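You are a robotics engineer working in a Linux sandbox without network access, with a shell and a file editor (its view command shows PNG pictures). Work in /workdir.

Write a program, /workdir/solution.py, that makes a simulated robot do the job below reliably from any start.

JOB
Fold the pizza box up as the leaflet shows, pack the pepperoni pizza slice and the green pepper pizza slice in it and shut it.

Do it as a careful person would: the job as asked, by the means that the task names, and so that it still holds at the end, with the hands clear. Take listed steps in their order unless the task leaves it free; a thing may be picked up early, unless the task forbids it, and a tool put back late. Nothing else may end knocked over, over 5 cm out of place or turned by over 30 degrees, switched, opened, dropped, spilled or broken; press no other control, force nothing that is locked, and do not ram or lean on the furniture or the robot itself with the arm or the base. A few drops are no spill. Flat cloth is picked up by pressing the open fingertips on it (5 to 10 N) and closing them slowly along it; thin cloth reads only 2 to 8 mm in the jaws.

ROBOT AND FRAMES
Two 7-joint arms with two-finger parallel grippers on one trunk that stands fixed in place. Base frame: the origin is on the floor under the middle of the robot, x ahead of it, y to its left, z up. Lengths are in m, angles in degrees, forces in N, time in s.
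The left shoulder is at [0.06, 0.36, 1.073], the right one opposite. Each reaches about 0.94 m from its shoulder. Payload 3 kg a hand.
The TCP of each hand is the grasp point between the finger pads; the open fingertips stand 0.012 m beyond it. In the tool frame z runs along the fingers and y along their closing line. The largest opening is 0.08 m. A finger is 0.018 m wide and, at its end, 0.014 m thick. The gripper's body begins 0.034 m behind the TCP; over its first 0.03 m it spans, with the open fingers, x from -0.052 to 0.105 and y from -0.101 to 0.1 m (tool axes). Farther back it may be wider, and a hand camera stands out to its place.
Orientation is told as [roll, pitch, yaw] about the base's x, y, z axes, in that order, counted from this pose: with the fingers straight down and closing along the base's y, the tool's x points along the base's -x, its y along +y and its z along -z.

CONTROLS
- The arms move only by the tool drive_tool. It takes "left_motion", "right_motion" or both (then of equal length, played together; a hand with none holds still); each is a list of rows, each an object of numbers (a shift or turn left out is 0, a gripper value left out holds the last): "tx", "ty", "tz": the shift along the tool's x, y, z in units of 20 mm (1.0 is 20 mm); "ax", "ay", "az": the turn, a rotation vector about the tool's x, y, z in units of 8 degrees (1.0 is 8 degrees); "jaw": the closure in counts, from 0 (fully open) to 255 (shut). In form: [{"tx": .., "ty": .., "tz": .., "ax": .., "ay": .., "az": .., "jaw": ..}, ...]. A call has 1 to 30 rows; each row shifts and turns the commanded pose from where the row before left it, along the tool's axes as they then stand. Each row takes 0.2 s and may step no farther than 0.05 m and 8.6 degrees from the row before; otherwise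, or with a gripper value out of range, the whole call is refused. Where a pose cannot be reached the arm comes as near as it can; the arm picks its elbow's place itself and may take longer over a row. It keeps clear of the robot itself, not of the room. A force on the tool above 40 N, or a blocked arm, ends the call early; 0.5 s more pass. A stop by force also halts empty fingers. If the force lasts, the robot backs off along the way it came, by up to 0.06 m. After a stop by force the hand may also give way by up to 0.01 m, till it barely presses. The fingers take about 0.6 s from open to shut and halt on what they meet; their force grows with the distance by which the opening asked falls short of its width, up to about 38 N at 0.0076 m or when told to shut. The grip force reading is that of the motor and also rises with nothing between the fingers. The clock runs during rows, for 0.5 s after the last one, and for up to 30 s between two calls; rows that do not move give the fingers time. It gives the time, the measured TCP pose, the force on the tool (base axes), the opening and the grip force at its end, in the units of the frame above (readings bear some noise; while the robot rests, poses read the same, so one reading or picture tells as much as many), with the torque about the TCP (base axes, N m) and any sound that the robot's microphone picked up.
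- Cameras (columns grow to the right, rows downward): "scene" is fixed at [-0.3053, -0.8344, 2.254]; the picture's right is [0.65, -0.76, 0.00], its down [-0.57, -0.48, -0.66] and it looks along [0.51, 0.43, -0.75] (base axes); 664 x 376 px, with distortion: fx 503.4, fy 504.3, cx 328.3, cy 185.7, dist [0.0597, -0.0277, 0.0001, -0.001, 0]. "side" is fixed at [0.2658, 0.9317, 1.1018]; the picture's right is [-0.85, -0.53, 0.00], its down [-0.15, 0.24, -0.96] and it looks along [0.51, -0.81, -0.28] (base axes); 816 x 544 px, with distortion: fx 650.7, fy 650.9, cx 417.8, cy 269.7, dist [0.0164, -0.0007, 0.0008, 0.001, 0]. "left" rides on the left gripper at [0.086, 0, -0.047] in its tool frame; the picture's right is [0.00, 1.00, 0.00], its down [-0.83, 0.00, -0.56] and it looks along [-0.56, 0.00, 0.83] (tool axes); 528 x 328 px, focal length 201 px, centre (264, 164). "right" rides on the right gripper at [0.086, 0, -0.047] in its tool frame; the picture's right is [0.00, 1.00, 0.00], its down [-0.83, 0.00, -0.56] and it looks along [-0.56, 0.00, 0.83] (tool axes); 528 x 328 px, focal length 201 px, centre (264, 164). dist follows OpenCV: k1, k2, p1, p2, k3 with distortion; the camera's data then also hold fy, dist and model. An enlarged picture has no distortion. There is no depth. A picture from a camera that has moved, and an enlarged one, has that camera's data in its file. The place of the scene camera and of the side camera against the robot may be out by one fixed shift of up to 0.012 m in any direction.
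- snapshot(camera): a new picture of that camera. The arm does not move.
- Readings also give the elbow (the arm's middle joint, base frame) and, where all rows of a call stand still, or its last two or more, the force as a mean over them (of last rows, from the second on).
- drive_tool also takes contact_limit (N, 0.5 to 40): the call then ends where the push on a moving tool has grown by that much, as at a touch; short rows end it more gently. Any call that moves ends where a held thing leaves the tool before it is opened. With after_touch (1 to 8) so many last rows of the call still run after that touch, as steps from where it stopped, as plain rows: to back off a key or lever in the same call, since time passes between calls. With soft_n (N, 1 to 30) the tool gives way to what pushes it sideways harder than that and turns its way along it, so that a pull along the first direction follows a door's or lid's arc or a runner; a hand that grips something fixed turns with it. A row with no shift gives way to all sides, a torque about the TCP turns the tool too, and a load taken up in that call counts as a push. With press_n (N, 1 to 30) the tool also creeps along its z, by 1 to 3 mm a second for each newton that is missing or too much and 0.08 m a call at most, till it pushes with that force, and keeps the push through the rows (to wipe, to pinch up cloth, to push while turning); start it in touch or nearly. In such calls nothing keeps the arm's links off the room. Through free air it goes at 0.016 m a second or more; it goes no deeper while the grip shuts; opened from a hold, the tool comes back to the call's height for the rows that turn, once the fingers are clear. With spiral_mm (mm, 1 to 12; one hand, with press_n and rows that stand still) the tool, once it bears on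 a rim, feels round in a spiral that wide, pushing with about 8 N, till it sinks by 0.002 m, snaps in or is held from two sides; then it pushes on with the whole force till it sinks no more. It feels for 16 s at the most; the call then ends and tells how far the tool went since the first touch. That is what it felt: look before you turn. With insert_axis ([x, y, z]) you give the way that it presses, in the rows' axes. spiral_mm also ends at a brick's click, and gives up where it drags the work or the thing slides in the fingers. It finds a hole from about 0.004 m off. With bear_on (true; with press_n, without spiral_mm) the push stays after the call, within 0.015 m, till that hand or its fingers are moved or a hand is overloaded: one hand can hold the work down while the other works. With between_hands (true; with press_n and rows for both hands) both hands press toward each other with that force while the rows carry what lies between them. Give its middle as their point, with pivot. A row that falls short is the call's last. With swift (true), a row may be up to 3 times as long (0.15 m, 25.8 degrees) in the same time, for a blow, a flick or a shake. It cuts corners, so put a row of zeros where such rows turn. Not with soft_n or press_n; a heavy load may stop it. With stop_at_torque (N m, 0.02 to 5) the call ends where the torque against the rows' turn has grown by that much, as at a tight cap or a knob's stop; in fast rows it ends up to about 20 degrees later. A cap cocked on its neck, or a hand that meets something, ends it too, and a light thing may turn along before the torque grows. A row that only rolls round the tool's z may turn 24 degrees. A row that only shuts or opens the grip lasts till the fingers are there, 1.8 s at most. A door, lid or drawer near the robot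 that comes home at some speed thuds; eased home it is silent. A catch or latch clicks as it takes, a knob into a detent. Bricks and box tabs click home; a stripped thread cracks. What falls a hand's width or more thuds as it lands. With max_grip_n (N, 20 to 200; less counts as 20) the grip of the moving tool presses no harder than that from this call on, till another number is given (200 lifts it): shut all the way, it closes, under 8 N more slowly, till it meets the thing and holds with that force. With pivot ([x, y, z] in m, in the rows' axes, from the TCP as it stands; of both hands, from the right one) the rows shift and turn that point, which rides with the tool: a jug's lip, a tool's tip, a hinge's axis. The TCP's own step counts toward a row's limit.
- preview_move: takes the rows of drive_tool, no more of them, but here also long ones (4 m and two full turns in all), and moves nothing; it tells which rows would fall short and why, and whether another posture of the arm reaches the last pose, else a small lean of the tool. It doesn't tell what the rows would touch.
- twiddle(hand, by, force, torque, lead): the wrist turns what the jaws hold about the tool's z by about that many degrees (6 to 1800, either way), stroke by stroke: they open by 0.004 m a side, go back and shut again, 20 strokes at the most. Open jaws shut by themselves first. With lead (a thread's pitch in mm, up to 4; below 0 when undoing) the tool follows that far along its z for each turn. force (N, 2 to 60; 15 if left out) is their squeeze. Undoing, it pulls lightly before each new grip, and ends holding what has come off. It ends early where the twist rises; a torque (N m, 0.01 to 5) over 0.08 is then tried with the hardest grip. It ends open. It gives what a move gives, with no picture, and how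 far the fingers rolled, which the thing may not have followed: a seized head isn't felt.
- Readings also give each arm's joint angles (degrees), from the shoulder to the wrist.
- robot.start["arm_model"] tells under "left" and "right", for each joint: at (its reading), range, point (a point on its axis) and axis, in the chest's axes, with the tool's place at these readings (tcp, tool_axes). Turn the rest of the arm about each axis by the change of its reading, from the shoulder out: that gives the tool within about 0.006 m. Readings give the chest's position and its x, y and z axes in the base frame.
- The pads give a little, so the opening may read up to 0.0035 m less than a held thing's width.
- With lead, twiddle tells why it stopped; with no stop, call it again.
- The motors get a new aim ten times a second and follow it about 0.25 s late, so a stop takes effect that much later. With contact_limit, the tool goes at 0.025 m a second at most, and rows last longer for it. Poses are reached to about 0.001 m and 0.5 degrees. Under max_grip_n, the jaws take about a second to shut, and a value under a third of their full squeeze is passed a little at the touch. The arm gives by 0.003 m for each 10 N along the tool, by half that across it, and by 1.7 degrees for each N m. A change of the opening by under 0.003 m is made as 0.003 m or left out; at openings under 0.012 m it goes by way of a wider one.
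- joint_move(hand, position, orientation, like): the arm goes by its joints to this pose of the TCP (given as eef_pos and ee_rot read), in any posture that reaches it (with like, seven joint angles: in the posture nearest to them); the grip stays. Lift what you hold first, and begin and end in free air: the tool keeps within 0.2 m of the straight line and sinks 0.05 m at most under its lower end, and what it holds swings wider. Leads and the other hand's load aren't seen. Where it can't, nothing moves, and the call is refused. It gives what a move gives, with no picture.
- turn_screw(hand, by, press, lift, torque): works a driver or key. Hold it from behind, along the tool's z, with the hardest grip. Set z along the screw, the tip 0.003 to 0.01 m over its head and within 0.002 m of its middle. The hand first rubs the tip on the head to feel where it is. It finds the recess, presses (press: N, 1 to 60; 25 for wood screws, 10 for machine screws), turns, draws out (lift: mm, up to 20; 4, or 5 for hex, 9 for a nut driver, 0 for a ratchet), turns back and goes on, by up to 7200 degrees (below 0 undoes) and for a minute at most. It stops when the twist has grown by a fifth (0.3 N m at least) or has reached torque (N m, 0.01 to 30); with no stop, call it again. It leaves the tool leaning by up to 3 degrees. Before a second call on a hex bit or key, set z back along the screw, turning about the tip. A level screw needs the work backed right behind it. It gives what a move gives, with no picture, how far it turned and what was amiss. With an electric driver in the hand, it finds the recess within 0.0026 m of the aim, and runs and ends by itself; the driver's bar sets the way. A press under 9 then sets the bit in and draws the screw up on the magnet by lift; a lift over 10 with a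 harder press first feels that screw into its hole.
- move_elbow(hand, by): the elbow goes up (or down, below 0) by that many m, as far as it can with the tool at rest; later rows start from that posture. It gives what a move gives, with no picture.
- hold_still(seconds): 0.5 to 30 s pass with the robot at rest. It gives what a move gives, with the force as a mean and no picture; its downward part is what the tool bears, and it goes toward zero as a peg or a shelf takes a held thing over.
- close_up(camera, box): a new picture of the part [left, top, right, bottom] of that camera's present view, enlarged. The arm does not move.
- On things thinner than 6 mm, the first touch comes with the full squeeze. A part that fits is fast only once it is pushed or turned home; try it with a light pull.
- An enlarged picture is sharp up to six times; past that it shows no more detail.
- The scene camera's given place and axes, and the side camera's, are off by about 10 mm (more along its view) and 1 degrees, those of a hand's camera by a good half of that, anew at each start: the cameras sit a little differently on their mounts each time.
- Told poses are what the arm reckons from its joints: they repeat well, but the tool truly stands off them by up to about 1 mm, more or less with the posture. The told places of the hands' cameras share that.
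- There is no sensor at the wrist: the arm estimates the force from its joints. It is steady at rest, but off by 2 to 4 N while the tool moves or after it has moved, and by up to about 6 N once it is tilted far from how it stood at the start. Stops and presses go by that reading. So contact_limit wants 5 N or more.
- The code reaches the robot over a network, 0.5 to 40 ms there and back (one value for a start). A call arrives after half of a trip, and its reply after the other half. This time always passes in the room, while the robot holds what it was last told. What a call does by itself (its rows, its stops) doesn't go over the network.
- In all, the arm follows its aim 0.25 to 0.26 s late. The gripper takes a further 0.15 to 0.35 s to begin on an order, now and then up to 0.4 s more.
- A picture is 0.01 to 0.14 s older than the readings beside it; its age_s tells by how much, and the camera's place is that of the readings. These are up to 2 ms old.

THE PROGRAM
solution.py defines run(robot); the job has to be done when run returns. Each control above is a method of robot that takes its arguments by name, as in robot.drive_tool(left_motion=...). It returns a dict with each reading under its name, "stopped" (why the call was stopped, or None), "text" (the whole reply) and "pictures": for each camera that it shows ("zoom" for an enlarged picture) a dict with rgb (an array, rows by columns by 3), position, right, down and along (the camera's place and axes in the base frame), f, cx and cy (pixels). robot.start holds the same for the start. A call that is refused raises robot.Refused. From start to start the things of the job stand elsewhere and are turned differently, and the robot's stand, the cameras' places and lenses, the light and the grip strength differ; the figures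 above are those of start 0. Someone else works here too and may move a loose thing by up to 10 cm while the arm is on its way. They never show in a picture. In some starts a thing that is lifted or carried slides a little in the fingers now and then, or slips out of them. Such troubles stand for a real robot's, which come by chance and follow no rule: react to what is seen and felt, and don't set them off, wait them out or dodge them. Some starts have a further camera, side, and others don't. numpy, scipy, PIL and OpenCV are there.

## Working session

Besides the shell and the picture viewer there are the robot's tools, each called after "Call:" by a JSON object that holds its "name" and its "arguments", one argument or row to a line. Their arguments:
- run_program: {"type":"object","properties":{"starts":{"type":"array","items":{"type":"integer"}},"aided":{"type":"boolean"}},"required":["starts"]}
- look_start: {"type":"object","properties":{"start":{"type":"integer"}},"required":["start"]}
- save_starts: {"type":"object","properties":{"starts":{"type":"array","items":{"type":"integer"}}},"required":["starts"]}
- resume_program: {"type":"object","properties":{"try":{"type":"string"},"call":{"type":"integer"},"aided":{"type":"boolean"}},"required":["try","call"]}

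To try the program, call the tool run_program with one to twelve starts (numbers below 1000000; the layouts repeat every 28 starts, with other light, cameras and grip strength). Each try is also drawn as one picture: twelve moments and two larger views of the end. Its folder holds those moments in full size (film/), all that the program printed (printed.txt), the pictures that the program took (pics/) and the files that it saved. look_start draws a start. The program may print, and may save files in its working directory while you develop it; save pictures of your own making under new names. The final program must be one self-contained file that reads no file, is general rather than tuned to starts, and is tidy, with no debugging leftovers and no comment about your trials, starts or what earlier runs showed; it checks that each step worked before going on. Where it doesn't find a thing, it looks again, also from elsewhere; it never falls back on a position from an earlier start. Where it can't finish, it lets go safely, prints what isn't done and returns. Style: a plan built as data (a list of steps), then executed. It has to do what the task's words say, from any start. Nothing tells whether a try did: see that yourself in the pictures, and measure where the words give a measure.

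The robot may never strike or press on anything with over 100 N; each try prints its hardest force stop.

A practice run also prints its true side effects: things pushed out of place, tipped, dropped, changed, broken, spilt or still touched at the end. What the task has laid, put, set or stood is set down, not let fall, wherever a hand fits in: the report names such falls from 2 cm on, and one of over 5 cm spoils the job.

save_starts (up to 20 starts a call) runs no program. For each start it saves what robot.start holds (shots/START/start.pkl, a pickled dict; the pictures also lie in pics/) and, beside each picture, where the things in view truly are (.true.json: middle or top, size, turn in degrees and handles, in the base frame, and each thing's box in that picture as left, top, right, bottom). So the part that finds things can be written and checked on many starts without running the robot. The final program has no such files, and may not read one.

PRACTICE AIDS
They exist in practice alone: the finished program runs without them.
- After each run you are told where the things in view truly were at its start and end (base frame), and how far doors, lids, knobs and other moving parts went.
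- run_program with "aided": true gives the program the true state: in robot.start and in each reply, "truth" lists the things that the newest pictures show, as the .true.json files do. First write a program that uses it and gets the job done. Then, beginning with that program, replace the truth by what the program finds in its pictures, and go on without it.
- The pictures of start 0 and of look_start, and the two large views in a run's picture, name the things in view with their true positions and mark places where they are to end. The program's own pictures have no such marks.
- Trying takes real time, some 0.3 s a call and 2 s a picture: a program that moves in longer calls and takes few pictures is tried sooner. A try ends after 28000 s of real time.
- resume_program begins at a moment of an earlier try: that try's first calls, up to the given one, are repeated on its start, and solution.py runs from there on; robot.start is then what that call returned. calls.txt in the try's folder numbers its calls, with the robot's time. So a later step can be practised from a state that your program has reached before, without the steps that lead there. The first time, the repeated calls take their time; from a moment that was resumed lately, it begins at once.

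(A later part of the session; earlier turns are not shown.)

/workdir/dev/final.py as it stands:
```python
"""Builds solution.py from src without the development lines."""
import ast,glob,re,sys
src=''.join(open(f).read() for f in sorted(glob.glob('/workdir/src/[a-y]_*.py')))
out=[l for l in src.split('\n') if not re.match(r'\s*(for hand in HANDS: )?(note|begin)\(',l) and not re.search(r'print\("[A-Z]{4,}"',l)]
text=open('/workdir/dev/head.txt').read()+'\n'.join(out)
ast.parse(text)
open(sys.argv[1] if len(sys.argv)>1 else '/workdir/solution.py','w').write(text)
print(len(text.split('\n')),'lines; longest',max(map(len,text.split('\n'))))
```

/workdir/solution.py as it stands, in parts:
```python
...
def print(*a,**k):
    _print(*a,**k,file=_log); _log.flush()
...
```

Call:
{"name": "run_program", "arguments": {
  "starts": [43],
  "aided": true
}}

```text
start 43: the program ran to its end; ended at 40 s after 13 calls; force stops 0; side effects: none; picture: runs/102_start43/film.png
truly, at the start (base frame, m): pizza box middle [0.615, 0.069, 0.741], turned -13.0 degrees; pepperoni pizza slice middle [0.801, -0.428, 0.761], turned 32.0 degrees; pizza box inside top [0.616, 0.071, 0.743], turned -13.0 degrees; green pepper pizza slice middle [0.723, -0.288, 0.761], turned 27.0 degrees; pizza box back wall middle [0.642, 0.187, 0.741], turned to -0.0 degrees (shut 90.0, open 0.0); pizza box lid middle [0.668, 0.3, 0.741], turned to 0.0 degrees (shut 90.0, open 0.0); pizza box right back ear middle [0.755, 0.161, 0.741], turned to 0.0 degrees (shut 90.0, open 0.0); pizza box left back ear middle [0.53, 0.212, 0.741], turned to 0.0 degrees (shut 90.0, open 0.0); pizza box right lid wing middle [0.772, 0.279, 0.741], turned to 0.0 degrees (shut 90.0, open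 0.0); pizza box left lid wing middle [0.566, 0.326, 0.741], turned to 0.0 degrees (shut 90.0, open 0.0); pizza box right side middle [0.728, 0.044, 0.741], turned to 0.0 degrees (shut 90.0, open 0.0); pizza box left side middle [0.503, 0.095, 0.741], turned to 0.0 degrees (shut 90.0, open 0.0); box leaflet middle [0.945, 0.195, 0.873], turned -82.0 degrees; serving board middle [0.762, -0.358, 0.746], turned 29.0 degrees; pizza box lid flap middle [0.693, 0.408, 0.741], turned to 0.0 degrees (shut 90.0, open 0.0); pizza box front wall middle [0.589, -0.048, 0.741], turned to -0.0 degrees (shut 90.0, open 0.0)
truly, at the end (base frame, m): pizza box middle [0.615, 0.069, 0.741], turned -13.0 degrees; pepperoni pizza slice middle [0.801, -0.428, 0.761], turned 32.0 degrees; pizza box inside top [0.616, 0.071, 0.743], turned -13.0 degrees; green pepper pizza slice middle [0.723, -0.288, 0.761], turned 27.0 degrees; pizza box back wall middle [0.642, 0.187, 0.741], turned to -0.0 degrees (shut 90.0, open 0.0); pizza box left back ear middle [0.53, 0.212, 0.741], turned to 0.0 degrees (shut 90.0, open 0.0); pizza box left side middle [0.503, 0.095, 0.741], turned to 0.0 degrees (shut 90.0, open 0.0); pizza box lid middle [0.668, 0.3, 0.741], turned to 0.0 degrees (shut 90.0, open 0.0); pizza box left lid wing middle [0.566, 0.326, 0.741], turned to 0.0 degrees (shut 90.0, open 0.0); serving board middle [0.762, -0.358, 0.746], turned 29.0 degrees; pizza box right back ear middle [0.755, 0.161, 0.741], turned to 0.0 degrees (shut 90.0, open 0.0); pizza box right side middle [0.728, 0.044, 0.741], turned to 0.0 degrees (shut 90.0, open 0.0); pizza box front wall middle [0.589, -0.048, 0.741], turned to -0.0 degrees (shut 90.0, open 0.0); pizza box right lid wing middle [0.772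, 0.279, 0.741], turned to 0.0 degrees (shut 90.0, open 0.0); pizza box left front ear middle [0.476, -0.024, 0.741], turned to -0.0 degrees (shut 90.0, open 0.0)
truly, parts that move: pizza box back wall turns from 90 (shut) to 0 (open) degrees: -0 at the start, -0 to -0 on the way, -0 at the end; pizza box lid turns from 90 (shut) to 0 (open) degrees: 0 at the start, 0 to 0 on the way, 0 at the end; pizza box right back ear turns from 90 (shut) to 0 (open) degrees: 0 at the start, 0 to 0 on the way, 0 at the end; pizza box left back ear turns from 90 (shut) to 0 (open) degrees: 0 at the start, 0 to 0 on the way, 0 at the end; pizza box right lid wing turns from 90 (shut) to 0 (open) degrees: 0 at the start, 0 to 0 on the way, 0 at the end; pizza box left lid wing turns from 90 (shut) to 0 (open) degrees: 0 at the start, 0 to 0 on the way, 0 at the end; pizza box right side turns from 90 (shut) to 0 (open) degrees: 0 at the start, 0 to 0 on the way, 0 at the end; pizza box left side turns from 90 (shut) to 0 (open) degrees: 0 at the start, 0 to 0 on the way, 0 at the end
```

```bash
cd /workdir; ls runs/102_start43/; cat runs/102_start43/log.txt | head -20
```

```text
calls.txt
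film
film.png
log.txt
pics
printed.txt
shot007.pkl
shot008.pkl
solution.py
v010_scene.png
v011_left.png
v013_leftz.png
{'name': 'box leaflet', 'centre': [0.945, 0.195, 0.873], 'size': [0.42, 0.193, 0.265], 'yaw': -82.0, 'tilt': 0, 'foot_top_z': [0.74, 1.005], 'n': 1}
```

View /workdir/runs/102_start43/v013_leftz.png

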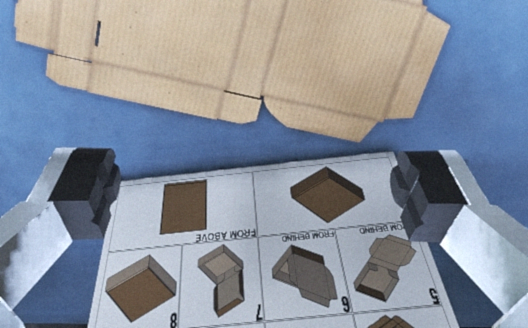

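View /workdir/runs/102_start43/v010_scene.png

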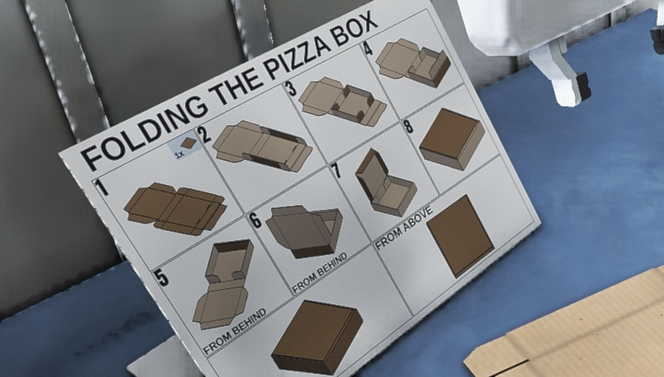

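```bash
cd /workdir; python3 dev/final.py; cat > dev/lint.py <<'E'
import ast,re,collections,builtins
t=open('/workdir/solution.py').read(); tree=ast.parse(t)
words=collections.Counter(re.findall(r'[A-Za-z_]\w*',t))
defs=set()
for n in ast.walk(tree):
    if isinstance(n,(ast.FunctionDef,ast.ClassDef)): defs.add(n.name)
    if isinstance(n,ast.Name) and isinstance(n.ctx,ast.Store): defs.add(n.id)
    if isinstance(n,ast.Attribute) and isinstance(n.ctx,ast.Store): defs.add(n.attr)
    if isinstance(n,ast.arg): defs.add(n.arg)
    if isinstance(n,ast.alias): defs.add((n.asname or n.name))
    if isinstance(n,ast.ExceptHandler) and n.name: defs.add(n.name)
print('once:',[d for d in defs if words[d]<2])
print('undefined:',{n.id for n in ast.walk(tree) if isinstance(n,ast.Name) and n.id not in defs and not hasattr(builtins,n.id)})
for f in ast.walk(tree):
    if isinstance(f,ast.FunctionDef):
        st={n.id for n in ast.walk(f) if isinstance(n,ast.Name) and isinstance(n.ctx,ast.Store)}|{a.arg for a in f.args.args}
        ld={n.id for n in ast.walk(f) if isinstance(n,ast.Name) and isinstance(n.ctx,ast.Load)}
        u=st-ld-{'_','self'}
        if u: print('unused in',f.name,u)
print([l.strip()[:80] for l in t.split('\n') if 'print(' in l])
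print('long',[(i+1,len(l)) for i,l in enumerate(t.split('\n')) if len(l)>150])
E
python3 dev/lint.py
```

```text
1791 lines; longest 154
once: ['run']
undefined: set()
unused in ear_strokes {'cell'}
unused in front_strokes {'cell'}
unused in lid_strokes {'cell'}
unused in tuck_strokes {'cell'}
['print("While backing off: %s." % trouble)', 'print("Could not %s: %s." % (step.words, trouble))', 'print("Not done: %s." % "; ".join(step.words for step in left) if left else "The']
long [(355, 151), (968, 154)]
```

Call:
{"name": "run_program", "arguments": {
  "starts": [1008,1009,1010,1011,1012,1013,1014,1015,1016,1017,1018,1019]
}}

```text
start 1008: the program ran to its end; ended at 1104 s after 537 calls; force stops 0; side effects: none; picture: runs/103_start1008/film.png
truly, at the start (base frame, m): pizza box middle [0.713, 0.284, 0.741], turned -180.0 degrees; pepperoni pizza slice middle [0.77, -0.177, 0.761], turned 80.0 degrees; pizza box inside top [0.713, 0.282, 0.743], turned -180.0 degrees; green pepper pizza slice middle [0.614, -0.141, 0.761], turned 75.0 degrees; pizza box right side middle [0.598, 0.284, 0.741], turned to 0.0 degrees (shut 90.0, open 0.0); pizza box right back ear middle [0.598, 0.164, 0.741], turned to 0.0 degrees (shut 90.0, open 0.0); pizza box right front ear middle [0.597, 0.406, 0.741], turned to -0.0 degrees (shut 90.0, open 0.0); serving board middle [0.692, -0.159, 0.746], turned 77.0 degrees; pizza box right lid wing middle [0.608, 0.044, 0.741], turned to 0.0 degrees (shut 90.0, open 0.0); pizza box back wall middle [0.713, 0.163, 0.741], turned to -0.0 degrees (shut 90.0, open 0.0); pizza box front wall middle [0.713, 0.405, 0.741], turned to -0.0 degrees (shut 90.0, open 0.0); pizza box lid flap middle [0.714, -0.063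, 0.741], turned to 0.0 degrees (shut 90.0, open 0.0); pizza box wall top middle [0.713, 0.432, 0.741], turned to -0.0 degrees (shut 90.0, open 0.0); pizza box inner wall middle [0.713, 0.459, 0.741], turned to 0.0 degrees (shut 90.0, open 0.0); pizza box lid middle [0.714, 0.048, 0.741], turned to 0.0 degrees (shut 90.0, open 0.0); pizza box left side middle [0.829, 0.284, 0.741], turned to 0.0 degrees (shut 90.0, open 0.0)
truly, at the end (base frame, m): pizza box middle [0.632, 0.089, 0.741], turned 85.0 degrees; pepperoni pizza slice middle [0.663, 0.084, 0.752], turned 175.0 degrees; pizza box inside top [0.63, 0.09, 0.743], turned 85.0 degrees; green pepper pizza slice middle [0.587, 0.094, 0.752], turned 175.0 degrees
truly, parts that move: pizza box right side turns from 90 (shut) to 0 (open) degrees: 0 at the start, 0 to 137.4 on the way, 88.9 at the end; pizza box right back ear turns from 90 (shut) to 0 (open) degrees: 0 at the start, -6 to 141.8 on the way, 89.4 at the end; pizza box right front ear turns from 90 (shut) to 0 (open) degrees: -0 at the start, -6.1 to 146.6 on the way, 89.6 at the end; pizza box right lid wing turns from 90 (shut) to 0 (open) degrees: 0 at the start, -0.1 to 99 on the way, 87.5 at the end; pizza box back wall turns from 90 (shut) to 0 (open) degrees: -0 at the start, -0.2 to 90.5 on the way, 87.7 at the end; pizza box front wall turns from 90 (shut) to 0 (open) degrees: -0 at the start, -0.1 to 90.7 on the way, 89.5 at the end; pizza box lid flap turns from 90 (shut) to 0 (open) degrees: 0 at the start, -0.1 to 112.6 on the way, 89.2 at the end; pizza box wall top turns from 90 (shut) to 0 (open) degrees: -0 at the start, -0 to 81.2 on the way, 79.1 at the end
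The box is folded, packed and shut.

start 1009: the program ran to its end; ended at 1002 s after 484 calls; force stops 0; side effects: none; picture: runs/103_start1009/film.png
truly, at the start (base frame, m): pizza box middle [0.642, 0.086, 0.741], turned -3.0 degrees; pepperoni pizza slice middle [0.617, -0.292, 0.761], turned -115.0 degrees; pizza box inside top [0.642, 0.088, 0.743], turned -3.0 degrees; green pepper pizza slice middle [0.758, -0.368, 0.761], turned -120.0 degrees; serving board middle [0.688, -0.33, 0.746], turned -118.0 degrees; pizza box left side middle [0.526, 0.092, 0.741], turned to 0.0 degrees (shut 90.0, open 0.0); pizza box left front ear middle [0.521, -0.03, 0.741], turned to -0.0 degrees (shut 90.0, open 0.0); pizza box left back ear middle [0.532, 0.212, 0.741], turned to 0.0 degrees (shut 90.0, open 0.0); pizza box inner wall middle [0.633, -0.089, 0.741], turned to 0.0 degrees (shut 90.0, open 0.0); pizza box wall top middle [0.635, -0.062, 0.741], turned to -0.0 degrees (shut 90.0, open 0.0); pizza box front wall middle [0.636, -0.034, 0.741], turned to -0.0 degrees (shut 90.0, open 0.0); pizza box back wall middle [0.648, 0.207, 0.741], turned to -0.0 degrees (shut 90.0, open 0.0)
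truly, at the end (base frame, m): pizza box middle [0.63, 0.09, 0.741], turned 85.0 degrees; pepperoni pizza slice middle [0.584, 0.093, 0.752], turned -5.0 degrees; pizza box inside top [0.629, 0.091, 0.743], turned 85.0 degrees; green pepper pizza slice middle [0.663, 0.086, 0.752], turned -4.0 degrees
truly, parts that move: pizza box left side turns from 90 (shut) to 0 (open) degrees: 0 at the start, 0 to 139 on the way, 89.4 at the end; pizza box left front ear turns from 90 (shut) to 0 (open) degrees: -0 at the start, -9.3 to 147.7 on the way, 89.6 at the end; pizza box left back ear turns from 90 (shut) to 0 (open) degrees: 0 at the start, -9.3 to 143.3 on the way, 89.4 at the end; pizza box inner wall turns from 90 (shut) to 0 (open) degrees: 0 at the start, 0 to 112 on the way, 99.7 at the end; pizza box wall top turns from 90 (shut) to 0 (open) degrees: -0 at the start, -0 to 90.8 on the way, 79.3 at the end; pizza box front wall turns from 90 (shut) to 0 (open) degrees: -0 at the start, -0.1 to 90.9 on the way, 89.5 at the end; pizza box back wall turns from 90 (shut) to 0 (open) degrees: -0 at the start, -0.1 to 90.5 on the way, 87.6 at the end; pizza box left lid wing turns from 90 (shut) to 0 (open) degrees: 0 at the start, -0.1 to 99.2 on the way, 87.6 at the end
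The box is folded, packed and shut.

start 1010: the program ran to its end; ended at 1061 s after 522 calls; force stops 0; side effects: none; picture: runs/103_start1010/film.png
truly, at the start (base frame, m): pizza box middle [0.731, 0.214, 0.741], turned -8.0 degrees; pepperoni pizza slice middle [0.679, -0.252, 0.761], turned -72.0 degrees; pizza box inside top [0.732, 0.215, 0.743], turned -8.0 degrees; green pepper pizza slice middle [0.833, -0.209, 0.761], turned -77.0 degrees; pizza box left side middle [0.617, 0.229, 0.741], turned to 0.0 degrees (shut 90.0, open 0.0); serving board middle [0.756, -0.231, 0.746], turned -75.0 degrees; pizza box left front ear middle [0.6, 0.108, 0.741], turned to -0.0 degrees (shut 90.0, open 0.0); pizza box left back ear middle [0.633, 0.348, 0.741], turned to 0.0 degrees (shut 90.0, open 0.0); pizza box inner wall middle [0.708, 0.04, 0.741], turned to 0.0 degrees (shut 90.0, open 0.0); pizza box front wall middle [0.715, 0.094, 0.741], turned to -0.0 degrees (shut 90.0, open 0.0); pizza box wall top middle [0.712, 0.067, 0.741], turned to -0.0 degrees (shut 90.0, open 0.0); pizza box back wall middle [0.747, 0.333, 0.741], turned to -0.0 degrees (shut 90.0, open 0.0); pizza box left lid wing middle [0.658, 0.465, 0.741], turned to 0.0 degrees (shut 90.0, open 0.0)
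truly, at the end (base frame, m): pizza box middle [0.653, 0.057, 0.741], turned 86.0 degrees; pepperoni pizza slice middle [0.609, 0.057, 0.752], turned -4.0 degrees; pizza box inside top [0.652, 0.057, 0.743], turned 86.0 degrees; green pepper pizza slice middle [0.685, 0.053, 0.752], turned -4.0 degrees
truly, parts that move: pizza box left side turns from 90 (shut) to 0 (open) degrees: 0 at the start, 0 to 140 on the way, 89.4 at the end; pizza box left front ear turns from 90 (shut) to 0 (open) degrees: -0 at the start, -11.4 to 147.5 on the way, 89.6 at the end; pizza box left back ear turns from 90 (shut) to 0 (open) degrees: 0 at the start, -11.3 to 143.9 on the way, 89.4 at the end; pizza box inner wall turns from 90 (shut) to 0 (open) degrees: 0 at the start, 0 to 112.2 on the way, 99.2 at the end; pizza box front wall turns from 90 (shut) to 0 (open) degrees: -0 at the start, -0.1 to 90.8 on the way, 89.5 at the end; pizza box wall top turns from 90 (shut) to 0 (open) degrees: -0 at the start, -0 to 93.7 on the way, 79.8 at the end; pizza box back wall turns from 90 (shut) to 0 (open) degrees: -0 at the start, -0.4 to 90.5 on the way, 87.1 at the end; pizza box left lid wing turns from 90 (shut) to 0 (open) degrees: 0 at the start, 0 to 98.7 on the way, 87.6 at the end
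The box is folded, packed and shut.

start 1011: the program ran to its end; ended at 1111 s after 547 calls; force stops 0; side effects: none; picture: runs/103_start1011/film.png
truly, at the start (base frame, m): pizza box middle [0.7, 0.199, 0.741], turned -8.0 degrees; pepperoni pizza slice middle [0.737, -0.216, 0.761], turned -95.0 degrees; pizza box inside top [0.7, 0.2, 0.743], turned -8.0 degrees; green pepper pizza slice middle [0.896, -0.24, 0.761], turned -100.0 degrees; pizza box left side middle [0.585, 0.214, 0.741], turned to 0.0 degrees (shut 90.0, open 0.0); pizza box left front ear middle [0.569, 0.093, 0.741], turned to -0.0 degrees (shut 90.0, open 0.0); pizza box left back ear middle [0.602, 0.333, 0.741], turned to 0.0 degrees (shut 90.0, open 0.0); pizza box front wall middle [0.684, 0.079, 0.741], turned to -0.0 degrees (shut 90.0, open 0.0); pizza box back wall middle [0.716, 0.318, 0.741], turned to -0.0 degrees (shut 90.0, open 0.0); pizza box wall top middle [0.68, 0.052, 0.741], turned to -0.0 degrees (shut 90.0, open 0.0); serving board middle [0.817, -0.228, 0.746], turned -98.0 degrees; pizza box left lid wing middle [0.627, 0.45, 0.741], turned to 0.0 degrees (shut 90.0, open 0.0); pizza box inner wall middle [0.676, 0.025, 0.741], turned to 0.0 degrees (shut 90.0, open 0.0); pizza box lid middle [0.731, 0.433, 0.741], turned to 0.0 degrees (shut 90.0, open 0.0); pizza box right side middle [0.815, 0.183, 0.741], turned to 0.0 degrees (shut 90.0, open 0.0)
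truly, at the end (base frame, m): pizza box middle [0.667, 0.048, 0.741], turned 84.0 degrees; pepperoni pizza slice middle [0.622, 0.049, 0.752], turned -6.0 degrees; pizza box inside top [0.665, 0.048, 0.743], turned 84.0 degrees; green pepper pizza slice middle [0.7, 0.043, 0.752], turned -6.0 degrees
truly, parts that move: pizza box left side turns from 90 (shut) to 0 (open) degrees: 0 at the start, 0 to 140.1 on the way, 89.2 at the end; pizza box left front ear turns from 90 (shut) to 0 (open) degrees: -0 at the start, -11.5 to 147.3 on the way, 89.6 at the end; pizza box left back ear turns from 90 (shut) to 0 (open) degrees: 0 at the start, -11.5 to 143.3 on the way, 89.5 at the end; pizza box front wall turns from 90 (shut) to 0 (open) degrees: -0 at the start, -0 to 90.7 on the way, 89.5 at the end; pizza box back wall turns from 90 (shut) to 0 (open) degrees: -0 at the start, -0.2 to 90.5 on the way, 88.5 at the end; pizza box wall top turns from 90 (shut) to 0 (open) degrees: -0 at the start, -0 to 95.6 on the way, 80 at the end; pizza box left lid wing turns from 90 (shut) to 0 (open) degrees: 0 at the start, -0.1 to 98.9 on the way, 87.6 at the end; pizza box inner wall turns from 90 (shut) to 0 (open) degrees: 0 at the start, 0 to 110.5 on the way, 99 at the end
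The box is folded, packed and shut.

start 1012: the program ran to its end; ended at 1106 s after 543 calls; force stops 2, the hardest at 40 N; side effects: none; picture: runs/103_start1012/film.png
truly, at the start (base frame, m): pizza box middle [0.681, 0.253, 0.741], turned 29.0 degrees; pepperoni pizza slice middle [0.693, -0.055, 0.761], turned -88.0 degrees; pizza box inside top [0.68, 0.255, 0.743], turned 29.0 degrees; green pepper pizza slice middle [0.853, -0.057, 0.761], turned -93.0 degrees; pizza box left back ear middle [0.521, 0.302, 0.741], turned to 0.0 degrees (shut 90.0, open 0.0); pizza box left lid wing middle [0.471, 0.41, 0.741], turned to 0.0 degrees (shut 90.0, open 0.0); serving board middle [0.773, -0.056, 0.746], turned -91.0 degrees; pizza box back wall middle [0.622, 0.359, 0.741], turned to -0.0 degrees (shut 90.0, open 0.0); pizza box lid middle [0.565, 0.459, 0.741], turned to 0.0 degrees (shut 90.0, open 0.0); pizza box left side middle [0.58, 0.197, 0.741], turned to 0.0 degrees (shut 90.0, open 0.0); pizza box lid flap middle [0.511, 0.556, 0.741], turned to 0.0 degrees (shut 90.0, open 0.0); pizza box left front ear middle [0.64, 0.09, 0.741], turned to -0.0 degrees (shut 90.0, open 0.0); pizza box right lid wing middle [0.656, 0.514, 0.741], turned to 0.0 degrees (shut 90.0, open 0.0); pizza box right back ear middle [0.723, 0.415, 0.741], turned to 0.0 degrees (shut 90.0, open 0.0); pizza box inner wall middle [0.767, 0.101, 0.741], turned to 0.0 degrees (shut 90.0, open 0.0); pizza box wall top middle [0.754, 0.124, 0.741], turned to -0.0 degrees (shut 90.0, open 0.0)
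truly, at the end (base frame, m): pizza box middle [0.574, 0.129, 0.741], turned 86.0 degrees; pepperoni pizza slice middle [0.53, 0.131, 0.752], turned -4.0 degrees; pizza box inside top [0.573, 0.129, 0.743], turned 86.0 degrees; green pepper pizza slice middle [0.605, 0.126, 0.752], turned -4.0 degrees
truly, parts that move: pizza box left back ear turns from 90 (shut) to 0 (open) degrees: 0 at the start, -5.2 to 143.9 on the way, 89.5 at the end; pizza box left lid wing turns from 90 (shut) to 0 (open) degrees: 0 at the start, 0 to 98.5 on the way, 87.5 at the end; pizza box back wall turns from 90 (shut) to 0 (open) degrees: -0 at the start, -0.2 to 90.5 on the way, 89 at the end; pizza box lid turns from 90 (shut) to 0 (open) degrees: 0 at the start, -2.2 to 89 on the way, 89 at the end; pizza box left side turns from 90 (shut) to 0 (open) degrees: 0 at the start, 0 to 137.1 on the way, 89 at the end; pizza box lid flap turns from 90 (shut) to 0 (open) degrees: 0 at the start, -0.2 to 112.8 on the way, 90.6 at the end; pizza box left front ear turns from 90 (shut) to 0 (open) degrees: -0 at the start, -5.3 to 148.8 on the way, 89.6 at the end; pizza box right lid wing turns from 90 (shut) to 0 (open) degrees: 0 at the start, 0 to 98.6 on the way, 87.6 at the end
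Could not fold up one side: stopped in row 1 (left hand): the force on the tool passed its limit at 40 N (the readings are from after the stop); the commanded pose is now the measured one.
While backing off: stopped in row 2 (left hand): the force on the tool passed its limit at 40 N (the readings are from after the stop); the commanded pose is now the measured one.
The box is folded, packed and shut.

start 1013: the program ran to its end; ended at 1087 s after 532 calls; force stops 0; side effects: none; picture: runs/103_start1013/film.png
truly, at the start (base frame, m): pizza box middle [0.66, 0.252, 0.741], turned -19.0 degrees; pepperoni pizza slice middle [0.703, -0.234, 0.761], turned -13.0 degrees; pizza box inside top [0.661, 0.254, 0.743], turned -19.0 degrees; green pepper pizza slice middle [0.747, -0.08, 0.761], turned -18.0 degrees; pizza box left side middle [0.551, 0.291, 0.741], turned to 0.0 degrees (shut 90.0, open 0.0); pizza box left front ear middle [0.511, 0.175, 0.741], turned to -0.0 degrees (shut 90.0, open 0.0); pizza box left back ear middle [0.591, 0.404, 0.741], turned to 0.0 degrees (shut 90.0, open 0.0); pizza box front wall middle [0.62, 0.138, 0.741], turned to -0.0 degrees (shut 90.0, open 0.0); pizza box back wall middle [0.7, 0.366, 0.741], turned to -0.0 degrees (shut 90.0, open 0.0); pizza box wall top middle [0.611, 0.113, 0.741], turned to -0.0 degrees (shut 90.0, open 0.0); pizza box inner wall middle [0.602, 0.087, 0.741], turned to 0.0 degrees (shut 90.0, open 0.0); pizza box left lid wing middle [0.64, 0.513, 0.741], turned to 0.0 degrees (shut 90.0, open 0.0); serving board middle [0.725, -0.157, 0.746], turned -16.0 degrees; pizza box right side middle [0.769, 0.214, 0.741], turned to 0.0 degrees (shut 90.0, open 0.0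); pizza box lid middle [0.739, 0.475, 0.741], turned to 0.0 degrees (shut 90.0, open 0.0); pizza box right front ear middle [0.729, 0.099, 0.741], turned to -0.0 degrees (shut 90.0, open 0.0)
truly, at the end (base frame, m): pizza box middle [0.612, 0.107, 0.741], turned 85.0 degrees; pepperoni pizza slice middle [0.569, 0.107, 0.752], turned -5.0 degrees; pizza box inside top [0.611, 0.107, 0.743], turned 85.0 degrees; green pepper pizza slice middle [0.643, 0.102, 0.752], turned -5.0 degrees
truly, parts that move: pizza box left side turns from 90 (shut) to 0 (open) degrees: 0 at the start, 0 to 140.5 on the way, 89.4 at the end; pizza box left front ear turns from 90 (shut) to 0 (open) degrees: -0 at the start, -12.5 to 147 on the way, 89.6 at the end; pizza box left back ear turns from 90 (shut) to 0 (open) degrees: 0 at the start, -12.4 to 144.7 on the way, 89.5 at the end; pizza box front wall turns from 90 (shut) to 0 (open) degrees: -0 at the start, -0.1 to 90.9 on the way, 89.5 at the end; pizza box back wall turns from 90 (shut) to 0 (open) degrees: -0 at the start, -0.3 to 90.5 on the way, 88.5 at the end; pizza box wall top turns from 90 (shut) to 0 (open) degrees: -0 at the start, -0 to 94 on the way, 79.7 at the end; pizza box inner wall turns from 90 (shut) to 0 (open) degrees: 0 at the start, 0 to 110.2 on the way, 99.3 at the end; pizza box left lid wing turns from 90 (shut) to 0 (open) degrees: 0 at the start, -0.2 to 98.8 on the way, 87.7 at the end
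The box is folded, packed and shut.

start 1014: the program ran to its end; ended at 1049 s after 507 calls; force stops 0; side effects: none; picture: runs/103_start1014/film.png
truly, at the start (base frame, m): pizza box middle [0.691, 0.119, 0.741], turned 36.0 degrees; pepperoni pizza slice middle [0.704, -0.26, 0.761], turned -46.0 degrees; pizza box inside top [0.69, 0.121, 0.743], turned 36.0 degrees; green pepper pizza slice middle [0.825, -0.156, 0.761], turned -51.0 degrees; pizza box back wall middle [0.619, 0.217, 0.741], turned to -0.0 degrees (shut 90.0, open 0.0); pizza box lid middle [0.551, 0.31, 0.741], turned to -0.0 degrees (shut 90.0, open 0.0); serving board middle [0.764, -0.208, 0.746], turned -49.0 degrees; pizza box left back ear middle [0.526, 0.148, 0.741], turned to 0.0 degrees (shut 90.0, open 0.0); pizza box left lid wing middle [0.464, 0.25, 0.741], turned to 0.0 degrees (shut 90.0, open 0.0); pizza box right back ear middle [0.713, 0.285, 0.741], turned to 0.0 degrees (shut 90.0, open 0.0); pizza box right lid wing middle [0.635, 0.375, 0.741], turned to 0.0 degrees (shut 90.0, open 0.0); pizza box left front ear middle [0.669, -0.048, 0.741], turned to -0.0 degrees (shut 90.0, open 0.0); pizza box left side middle [0.597, 0.051, 0.741], turned to 0.0 degrees (shut 90.0, open 0.0); pizza box lid flap middle [0.486, 0.4, 0.741], turned to 0.0 degrees (shut 90.0, open 0.0); pizza box right side middle [0.784, 0.188, 0.741], turned to 0.0 degrees (shut 90.0, open 0.0); pizza box front wall middle [0.762, 0.022, 0.741], turned to -0.0 degrees (shut 90.0, open 0.0)
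truly, at the end (base frame, m): pizza box middle [0.629, 0.089, 0.741], turned 87.0 degrees; pepperoni pizza slice middle [0.583, 0.088, 0.752], turned -3.0 degrees; pizza box inside top [0.627, 0.089, 0.743], turned 87.0 degrees; green pepper pizza slice middle [0.661, 0.086, 0.752], turned -3.0 degrees
truly, parts that move: pizza box back wall turns from 90 (shut) to 0 (open) degrees: -0 at the start, -0.3 to 90.6 on the way, 88.4 at the end; pizza box lid turns from 90 (shut) to 0 (open) degrees: -0 at the start, -2.1 to 89.6 on the way, 89.6 at the end; pizza box left back ear turns from 90 (shut) to 0 (open) degrees: 0 at the start, -13.2 to 143.2 on the way, 89.5 at the end; pizza box left lid wing turns from 90 (shut) to 0 (open) degrees: 0 at the start, -0.1 to 99.4 on the way, 87.7 at the end; pizza box right back ear turns from 90 (shut) to 0 (open) degrees: 0 at the start, -12.6 to 143.4 on the way, 89.5 at the end; pizza box right lid wing turns from 90 (shut) to 0 (open) degrees: 0 at the start, 0 to 99.4 on the way, 87.7 at the end; pizza box left front ear turns from 90 (shut) to 0 (open) degrees: -0 at the start, -13.2 to 144.9 on the way, 89.6 at the end; pizza box left side turns from 90 (shut) to 0 (open) degrees: 0 at the start, 0 to 140.9 on the way, 89.6 at the end
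The box is folded, packed and shut.

start 1015: the program ran to its end; ended at 1067 s after 529 calls; force stops 0; side effects: none; picture: runs/103_start1015/film.png
truly, at the start (base frame, m): pizza box middle [0.629, 0.203, 0.741], turned 28.0 degrees; pepperoni pizza slice middle [0.847, -0.062, 0.761], turned 142.0 degrees; pizza box inside top [0.628, 0.204, 0.743], turned 28.0 degrees; green pepper pizza slice middle [0.743, -0.183, 0.761], turned 137.0 degrees; pizza box lid middle [0.517, 0.411, 0.741], turned to 0.0 degrees (shut 90.0, open 0.0); pizza box back wall middle [0.572, 0.309, 0.741], turned to -0.0 degrees (shut 90.0, open 0.0); pizza box right lid wing middle [0.609, 0.464, 0.741], turned to 0.0 degrees (shut 90.0, open 0.0); pizza box right back ear middle [0.674, 0.363, 0.741], turned to 0.0 degrees (shut 90.0, open 0.0); pizza box left lid wing middle [0.423, 0.364, 0.741], turned to 0.0 degrees (shut 90.0, open 0.0); pizza box left back ear middle [0.471, 0.254, 0.741], turned to 0.0 degrees (shut 90.0, open 0.0); pizza box lid flap middle [0.465, 0.509, 0.741], turned to 0.0 degrees (shut 90.0, open 0.0); pizza box left front ear middle [0.586, 0.04, 0.741], turned to -0.0 degrees (shut 90.0, open 0.0); pizza box right side middle [0.731, 0.258, 0.741], turned to 0.0 degrees (shut 90.0, open 0.0); pizza box left side middle [0.527, 0.148, 0.741], turned to 0.0 degrees (shut 90.0, open 0.0); serving board middle [0.795, -0.123, 0.746], turned 139.0 degrees; pizza box inner wall middle [0.712, 0.049, 0.741], turned to -0.0 degrees (shut 90.0, open 0.0)
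truly, at the end (base frame, m): pizza box middle [0.63, 0.091, 0.741], turned 86.0 degrees; pepperoni pizza slice middle [0.662, 0.085, 0.752], turned 176.0 degrees; pizza box inside top [0.628, 0.091, 0.743], turned 86.0 degrees; green pepper pizza slice middle [0.584, 0.091, 0.752], turned 175.0 degrees
truly, parts that move: pizza box lid turns from 90 (shut) to 0 (open) degrees: 0 at the start, -2.6 to 90.1 on the way, 90.1 at the end; pizza box back wall turns from 90 (shut) to 0 (open) degrees: -0 at the start, -0.2 to 90.5 on the way, 87.9 at the end; pizza box right lid wing turns from 90 (shut) to 0 (open) degrees: 0 at the start, -0.2 to 98.7 on the way, 87.6 at the end; pizza box right back ear turns from 90 (shut) to 0 (open) degrees: 0 at the start, -11.2 to 140.4 on the way, 89.4 at the end; pizza box left lid wing turns from 90 (shut) to 0 (open) degrees: 0 at the start, -0.1 to 98.5 on the way, 87.7 at the end; pizza box left back ear turns from 90 (shut) to 0 (open) degrees: 0 at the start, -8.6 to 144.7 on the way, 89.4 at the end; pizza box lid flap turns from 90 (shut) to 0 (open) degrees: 0 at the start, -0.3 to 112.5 on the way, 89.2 at the end; pizza box left front ear turns from 90 (shut) to 0 (open) degrees: -0 at the start, -8.6 to 145.3 on the way, 89.6 at the end
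The box is folded, packed and shut.

start 1016: the program ran to its end; ended at 1056 s after 525 calls; force stops 0; side effects: none; picture: runs/103_start1016/film.png
truly, at the start (base frame, m): pizza box middle [0.691, 0.179, 0.741], turned -9.0 degrees; pepperoni pizza slice middle [0.84, -0.3, 0.761], turned 88.0 degrees; pizza box inside top [0.691, 0.18, 0.743], turned -9.0 degrees; green pepper pizza slice middle [0.681, -0.286, 0.761], turned 83.0 degrees; pizza box left side middle [0.577, 0.197, 0.741], turned to 0.0 degrees (shut 90.0, open 0.0); pizza box left back ear middle [0.597, 0.316, 0.741], turned to 0.0 degrees (shut 90.0, open 0.0); pizza box left front ear middle [0.557, 0.077, 0.741], turned to -0.0 degrees (shut 90.0, open 0.0); pizza box front wall middle [0.671, 0.059, 0.741], turned to -0.0 degrees (shut 90.0, open 0.0); pizza box back wall middle [0.711, 0.298, 0.741], turned to -0.0 degrees (shut 90.0, open 0.0); pizza box wall top middle [0.667, 0.032, 0.741], turned to -0.0 degrees (shut 90.0, open 0.0); pizza box inner wall middle [0.662, 0.006, 0.741], turned to 0.0 degrees (shut 90.0, open 0.0); pizza box right side middle [0.805, 0.16, 0.741], turned to 0.0 degrees (shut 90.0, open 0.0); pizza box left lid wing middle [0.626, 0.432, 0.741], turned to 0.0 degrees (shut 90.0, open 0.0); pizza box right back ear middle [0.825, 0.278, 0.741], turned to 0.0 degrees (shut 90.0, open 0.0); pizza box right front ear middle [0.785, 0.039, 0.741], turned to -0.0 degrees (shut 90.0, open 0.0); pizza box lid middle [0.73, 0.412, 0.741], turned to 0.0 degrees (shut 90.0, open 0.0)
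truly, at the end (base frame, m): pizza box middle [0.664, 0.049, 0.741], turned 84.0 degrees; pepperoni pizza slice middle [0.697, 0.044, 0.752], turned 174.0 degrees; pizza box inside top [0.663, 0.05, 0.743], turned 84.0 degrees; green pepper pizza slice middle [0.619, 0.051, 0.752], turned 174.0 degrees
truly, parts that move: pizza box left side turns from 90 (shut) to 0 (open) degrees: 0 at the start, 0 to 139.8 on the way, 89.3 at the end; pizza box left back ear turns from 90 (shut) to 0 (open) degrees: 0 at the start, -11 to 142.6 on the way, 89.4 at the end; pizza box left front ear turns from 90 (shut) to 0 (open) degrees: -0 at the start, -11 to 147.6 on the way, 89.6 at the end; pizza box front wall turns from 90 (shut) to 0 (open) degrees: -0 at the start, -0 to 90.7 on the way, 89.5 at the end; pizza box back wall turns from 90 (shut) to 0 (open) degrees: -0 at the start, -0.2 to 90.5 on the way, 87.6 at the end; pizza box wall top turns from 90 (shut) to 0 (open) degrees: -0 at the start, -0 to 93.3 on the way, 79.9 at the end; pizza box inner wall turns from 90 (shut) to 0 (open) degrees: 0 at the start, 0 to 113.3 on the way, 99.2 at the end; pizza box right side turns from 90 (shut) to 0 (open) degrees: 0 at the start, 0 to 136.9 on the way, 89 at the end
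The box is folded, packed and shut.

start 1017: the program ran to its end; ended at 1099 s after 542 calls; force stops 0; side effects: none; picture: runs/103_start1017/film.png
truly, at the start (base frame, m): pizza box middle [0.651, 0.179, 0.741], turned -22.0 degrees; pepperoni pizza slice middle [0.733, -0.26, 0.761], turned 46.0 degrees; pizza box inside top [0.652, 0.181, 0.743], turned -22.0 degrees; green pepper pizza slice middle [0.624, -0.143, 0.761], turned 41.0 degrees; pizza box left back ear middle [0.589, 0.334, 0.741], turned to 0.0 degrees (shut 90.0, open 0.0); pizza box back wall middle [0.697, 0.291, 0.741], turned to -0.0 degrees (shut 90.0, open 0.0); pizza box left side middle [0.544, 0.223, 0.741], turned to 0.0 degrees (shut 90.0, open 0.0); serving board middle [0.678, -0.201, 0.746], turned 43.0 degrees; pizza box left lid wing middle [0.643, 0.441, 0.741], turned to 0.0 degrees (shut 90.0, open 0.0); pizza box lid middle [0.74, 0.398, 0.741], turned to 0.0 degrees (shut 90.0, open 0.0); pizza box right back ear middle [0.803, 0.247, 0.741], turned to 0.0 degrees (shut 90.0, open 0.0); pizza box right side middle [0.758, 0.136, 0.741], turned to 0.0 degrees (shut 90.0, open 0.0); pizza box left front ear middle [0.498, 0.11, 0.741], turned to -0.0 degrees (shut 90.0, open 0.0); pizza box right lid wing middle [0.839, 0.361, 0.741], turned to 0.0 degrees (shut 90.0, open 0.0); pizza box front wall middle [0.606, 0.068, 0.741], turned to -0.0 degrees (shut 90.0, open 0.0); pizza box wall top middle [0.595, 0.042, 0.741], turned to -0.0 degrees (shut 90.0, open 0.0)
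truly, at the end (base frame, m): pizza box middle [0.57, 0.11, 0.741], turned 81.0 degrees; pepperoni pizza slice middle [0.602, 0.102, 0.752], turned 171.0 degrees; pizza box inside top [0.568, 0.11, 0.743], turned 81.0 degrees; green pepper pizza slice middle [0.523, 0.114, 0.752], turned 171.0 degrees
truly, parts that move: pizza box left back ear turns from 90 (shut) to 0 (open) degrees: 0 at the start, -7.9 to 145.3 on the way, 89.5 at the end; pizza box back wall turns from 90 (shut) to 0 (open) degrees: -0 at the start, -0.4 to 90.6 on the way, 88.6 at the end; pizza box left side turns from 90 (shut) to 0 (open) degrees: 0 at the start, 0 to 138.3 on the way, 89.4 at the end; pizza box left lid wing turns from 90 (shut) to 0 (open) degrees: 0 at the start, 0 to 98.7 on the way, 87.6 at the end; pizza box lid turns from 90 (shut) to 0 (open) degrees: 0 at the start, -1.5 to 89.1 on the way, 89.1 at the end; pizza box right back ear turns from 90 (shut) to 0 (open) degrees: 0 at the start, -10.7 to 143.2 on the way, 89.5 at the end; pizza box right side turns from 90 (shut) to 0 (open) degrees: 0 at the start, 0 to 140.9 on the way, 89.4 at the end; pizza box left front ear turns from 90 (shut) to 0 (open) degrees: -0 at the start, -7.9 to 145.5 on the way, 89.6 at the end
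The box is folded, packed and shut.

start 1018: the program ran to its end; ended at 1326 s after 654 calls; force stops 1, the hardest at 40 N; side effects: none; picture: runs/103_start1018/film.png
truly, at the start (base frame, m): pizza box middle [0.714, 0.094, 0.741], turned 1.0 degrees; pepperoni pizza slice middle [0.701, -0.192, 0.761], turned -93.0 degrees; pizza box inside top [0.714, 0.095, 0.743], turned 1.0 degrees; green pepper pizza slice middle [0.86, -0.208, 0.761], turned -98.0 degrees; pizza box left back ear middle [0.597, 0.213, 0.741], turned to 0.0 degrees (shut 90.0, open 0.0); pizza box left side middle [0.598, 0.093, 0.741], turned to 0.0 degrees (shut 90.0, open 0.0); pizza box back wall middle [0.713, 0.215, 0.741], turned to -0.0 degrees (shut 90.0, open 0.0); pizza box left lid wing middle [0.606, 0.332, 0.741], turned to 0.0 degrees (shut 90.0, open 0.0); pizza box lid middle [0.712, 0.33, 0.741], turned to 0.0 degrees (shut 90.0, open 0.0); pizza box left front ear middle [0.599, -0.03, 0.741], turned to -0.0 degrees (shut 90.0, open 0.0); pizza box front wall middle [0.715, -0.027, 0.741], turned to -0.0 degrees (shut 90.0, open 0.0); pizza box right back ear middle [0.828, 0.215, 0.741], turned to 0.0 degrees (shut 90.0, open 0.0); pizza box right side middle [0.829, 0.095, 0.741], turned to 0.0 degrees (shut 90.0, open 0.0); pizza box wall top middle [0.715, -0.054, 0.741], turned to -0.0 degrees (shut 90.0, open 0.0); pizza box inner wall middle [0.715, -0.081, 0.741], turned to 0.0 degrees (shut 90.0, open 0.0); serving board middle [0.78, -0.2, 0.746], turned -96.0 degrees
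truly, at the end (base frame, m): pizza box middle [0.629, 0.093, 0.741], turned 85.0 degrees; pepperoni pizza slice middle [0.586, 0.096, 0.752], turned -4.0 degrees; pizza box inside top [0.628, 0.093, 0.743], turned 85.0 degrees; green pepper pizza slice middle [0.687, 0.038, 0.8], turned -21.0 degrees; pizza box right lid wing middle [0.431, 0.207, 0.834], turned to 57.5 degrees (shut 90.0, open 0.0); pizza box lid flap middle [0.343, 0.117, 0.887], turned to 65.6 degrees (shut 90.0, open 0.0)
truly, parts that move: pizza box left back ear turns from 90 (shut) to 0 (open) degrees: 0 at the start, -9.9 to 142.1 on the way, 85.6 at the end; pizza box left side turns from 90 (shut) to 0 (open) degrees: 0 at the start, 0 to 139.3 on the way, 90 at the end; pizza box back wall turns from 90 (shut) to 0 (open) degrees: -0 at the start, -0.2 to 90.2 on the way, 35 at the end; pizza box left lid wing turns from 90 (shut) to 0 (open) degrees: 0 at the start, -0.2 to 98.4 on the way, 57 at the end; pizza box lid turns from 90 (shut) to 0 (open) degrees: 0 at the start, -2.3 to 3.4 on the way, -2.2 at the end; pizza box left front ear turns from 90 (shut) to 0 (open) degrees: -0 at the start, -9.9 to 146.8 on the way, 89.6 at the end; pizza box front wall turns from 90 (shut) to 0 (open) degrees: -0 at the start, -0 to 90.6 on the way, 89.5 at the end; pizza box right back ear turns from 90 (shut) to 0 (open) degrees: 0 at the start, -7.6 to 144.2 on the way, 85.7 at the end
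Could not pack the other slice: the green pepper slice does not lie in its place in the box.
Could not pack the other slice: stopped in row 22 (right hand): the force on the tool passed its limit at 40 N (the readings are from after the stop); the commanded pose is now the measured one.
Could not pack the other slice: the box is not where it was.
Could not pack the other slice: the box is not where it was.
Could not pack the other slice: the box is not where it was.
Could not pack the other slice: the box is not where it was.
Could not pack the other slice: the box is not where it was.
Not done: pack the other slice; swing the lid over with its wings inside; shut the lid with its flap inside.

start 1019: the program ran to its end; ended at 1159 s after 585 calls; force stops 1, the hardest at 40 N; side effects: none; picture: runs/103_start1019/film.png
truly, at the start (base frame, m): pizza box middle [0.692, 0.393, 0.741], turned 8.0 degrees; pepperoni pizza slice middle [0.841, -0.092, 0.761], turned 151.0 degrees; pizza box inside top [0.692, 0.395, 0.743], turned 8.0 degrees; green pepper pizza slice middle [0.756, -0.227, 0.761], turned 146.0 degrees; pizza box left side middle [0.578, 0.377, 0.741], turned to 0.0 degrees (shut 90.0, open 0.0); pizza box left back ear middle [0.561, 0.496, 0.741], turned to 0.0 degrees (shut 90.0, open 0.0); pizza box back wall middle [0.675, 0.513, 0.741], turned to -0.0 degrees (shut 90.0, open 0.0); pizza box left front ear middle [0.595, 0.256, 0.741], turned to -0.0 degrees (shut 90.0, open 0.0); pizza box left lid wing middle [0.554, 0.615, 0.741], turned to 0.0 degrees (shut 90.0, open 0.0); pizza box front wall middle [0.709, 0.273, 0.741], turned to -0.0 degrees (shut 90.0, open 0.0); pizza box lid middle [0.659, 0.627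, 0.741], turned to 0.0 degrees (shut 90.0, open 0.0); pizza box wall top middle [0.713, 0.246, 0.741], turned to -0.0 degrees (shut 90.0, open 0.0); pizza box right side middle [0.807, 0.409, 0.741], turned to 0.0 degrees (shut 90.0, open 0.0); pizza box right back ear middle [0.79, 0.528, 0.741], turned to 0.0 degrees (shut 90.0, open 0.0); pizza box inner wall middle [0.717, 0.22, 0.741], turned to 0.0 degrees (shut 90.0, open 0.0)
truly, at the end (base frame, m): pizza box middle [0.652, 0.04, 0.741], turned 87.0 degrees; pepperoni pizza slice middle [0.683, 0.035, 0.752], turned 177.0 degrees; pizza box inside top [0.65, 0.04, 0.743], turned 87.0 degrees; green pepper pizza slice middle [0.607, 0.042, 0.752], turned 177.0 degrees
truly, parts that move: pizza box left side turns from 90 (shut) to 0 (open) degrees: 0 at the start, 0 to 137.9 on the way, 89.3 at the end; pizza box left back ear turns from 90 (shut) to 0 (open) degrees: 0 at the start, -6.9 to 143.8 on the way, 89.5 at the end; pizza box back wall turns from 90 (shut) to 0 (open) degrees: -0 at the start, -0.4 to 90.5 on the way, 88.5 at the end; pizza box left front ear turns from 90 (shut) to 0 (open) degrees: -0 at the start, -6.9 to 146.6 on the way, 89.6 at the end; pizza box left lid wing turns from 90 (shut) to 0 (open) degrees: 0 at the start, 0 to 99.3 on the way, 87.6 at the end; pizza box front wall turns from 90 (shut) to 0 (open) degrees: -0 at the start, -0.1 to 90.7 on the way, 89.5 at the end; pizza box lid turns from 90 (shut) to 0 (open) degrees: 0 at the start, -2.4 to 89.2 on the way, 89.2 at the end; pizza box wall top turns from 90 (shut) to 0 (open) degrees: -0 at the start, -0 to 96.7 on the way, 80.9 at the end
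Could not fold up the other side: stopped in row 5 (left hand): the force on the tool passed its limit at 40 N (the readings are from after the stop); the commanded pose is now the measured one.
The box is folded, packed and shut.
```

```bash
cd /workdir; cp solution.py dev/final_v1.txt; ls runs/103_start1018/pics | tail -42 | tr '\n' ' '; sed -n '440,520p' runs/103_start1018/calls.txt | cut -c1-170
```

```text
647_left.json 647_left.png 655_left.json 655_left.png 658_left.json 658_left.png 659_right.json 659_right.png 661_left.json 661_left.png 664_left.json 664_left.png 665_right.json 665_right.png 667_left.json 667_left.png 670_left.json 670_left.png 671_right.json 671_right.png 674_left.json 674_left.png 683_left.json 683_left.png 686_left.json 686_left.png 687_right.json 687_right.png 689_left.json 689_left.png 692_left.json 692_left.png 693_right.json 693_right.png 695_left.json 695_left.png 698_left.json 698_left.png 699_right.json 699_right.png 702_left.json 702_left.png 440 921.5 s drive_tool
441 921.5 s snapshot
442 923.1 s drive_tool
443 924.4 s drive_tool
444 925.1 s drive_tool
445 926.0 s drive_tool
446 927.7 s drive_tool
447 929.1 s drive_tool
448 930.4 s drive_tool
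449 931.4 s drive_tool
450 932.1 s drive_tool
451 933.4 s drive_tool
452 934.2 s drive_tool
453 935.5 s drive_tool
454 936.0 s drive_tool
455 937.4 s drive_tool
456 938.6 s drive_tool
457 940.8 s drive_tool
458 942.1 s drive_tool
459 943.4 s drive_tool
460 944.8 s drive_tool
461 949.1 s joint_move
462 950.6 s drive_tool
463 950.7 s snapshot
464 952.4 s drive_tool
465 953.5 s joint_move
466 955.7 s drive_tool
467 955.7 s snapshot
468 957.1 s drive_tool
469 958.4 s drive_tool
470 959.1 s drive_tool
471 960.0 s drive_tool
472 961.7 s drive_tool
473 963.1 s drive_tool
474 964.4 s drive_tool
475 965.7 s drive_tool
476 970.8 s drive_tool
477 972.5 s drive_tool
478 973.9 s drive_tool
479 975.2 s drive_tool
480 975.2 s snapshot
481 975.7 s snapshot
482 976.9 s drive_tool
483 977.6 s drive_tool
484 979.2 s drive_tool
485 980.7 s drive_tool
486 982.0 s drive_tool
487 984.9 s joint_move
488 988.0 s joint_move
489 988.0 s snapshot
490 991.6 s joint_move
491 994.8 s joint_move
492 996.1 s drive_tool
493 996.1 s snapshot
494 997.8 s drive_tool
495 998.9 s joint_move
496 1000.9 s drive_tool
497 1000.9 s snapshot
498 1002.2 s drive_tool
499 1003.5 s drive_tool
500 1004.3 s drive_tool
501 1005.2 s drive_tool
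502 1006.9 s drive_tool
503 1008.2 s drive_tool
504 1009.5 s drive_tool
505 1010.9 s drive_tool
506 1011.8 s drive_tool
507 1012.6 s drive_tool
508 1013.3 s drive_tool
509 1018.0 s drive_tool
510 1018.8 s drive_tool
511 1023.4 s drive_tool
512 1024.1 s drive_tool
513 1025.7 s drive_tool
514 1027.3 s drive_tool
515 1029.7 s drive_tool
516 1033.2 s joint_move
517 1034.5 s drive_tool
518 1037.6 s joint_move
519 1037.6 s snapshot
520 1042.1 s joint_move
```

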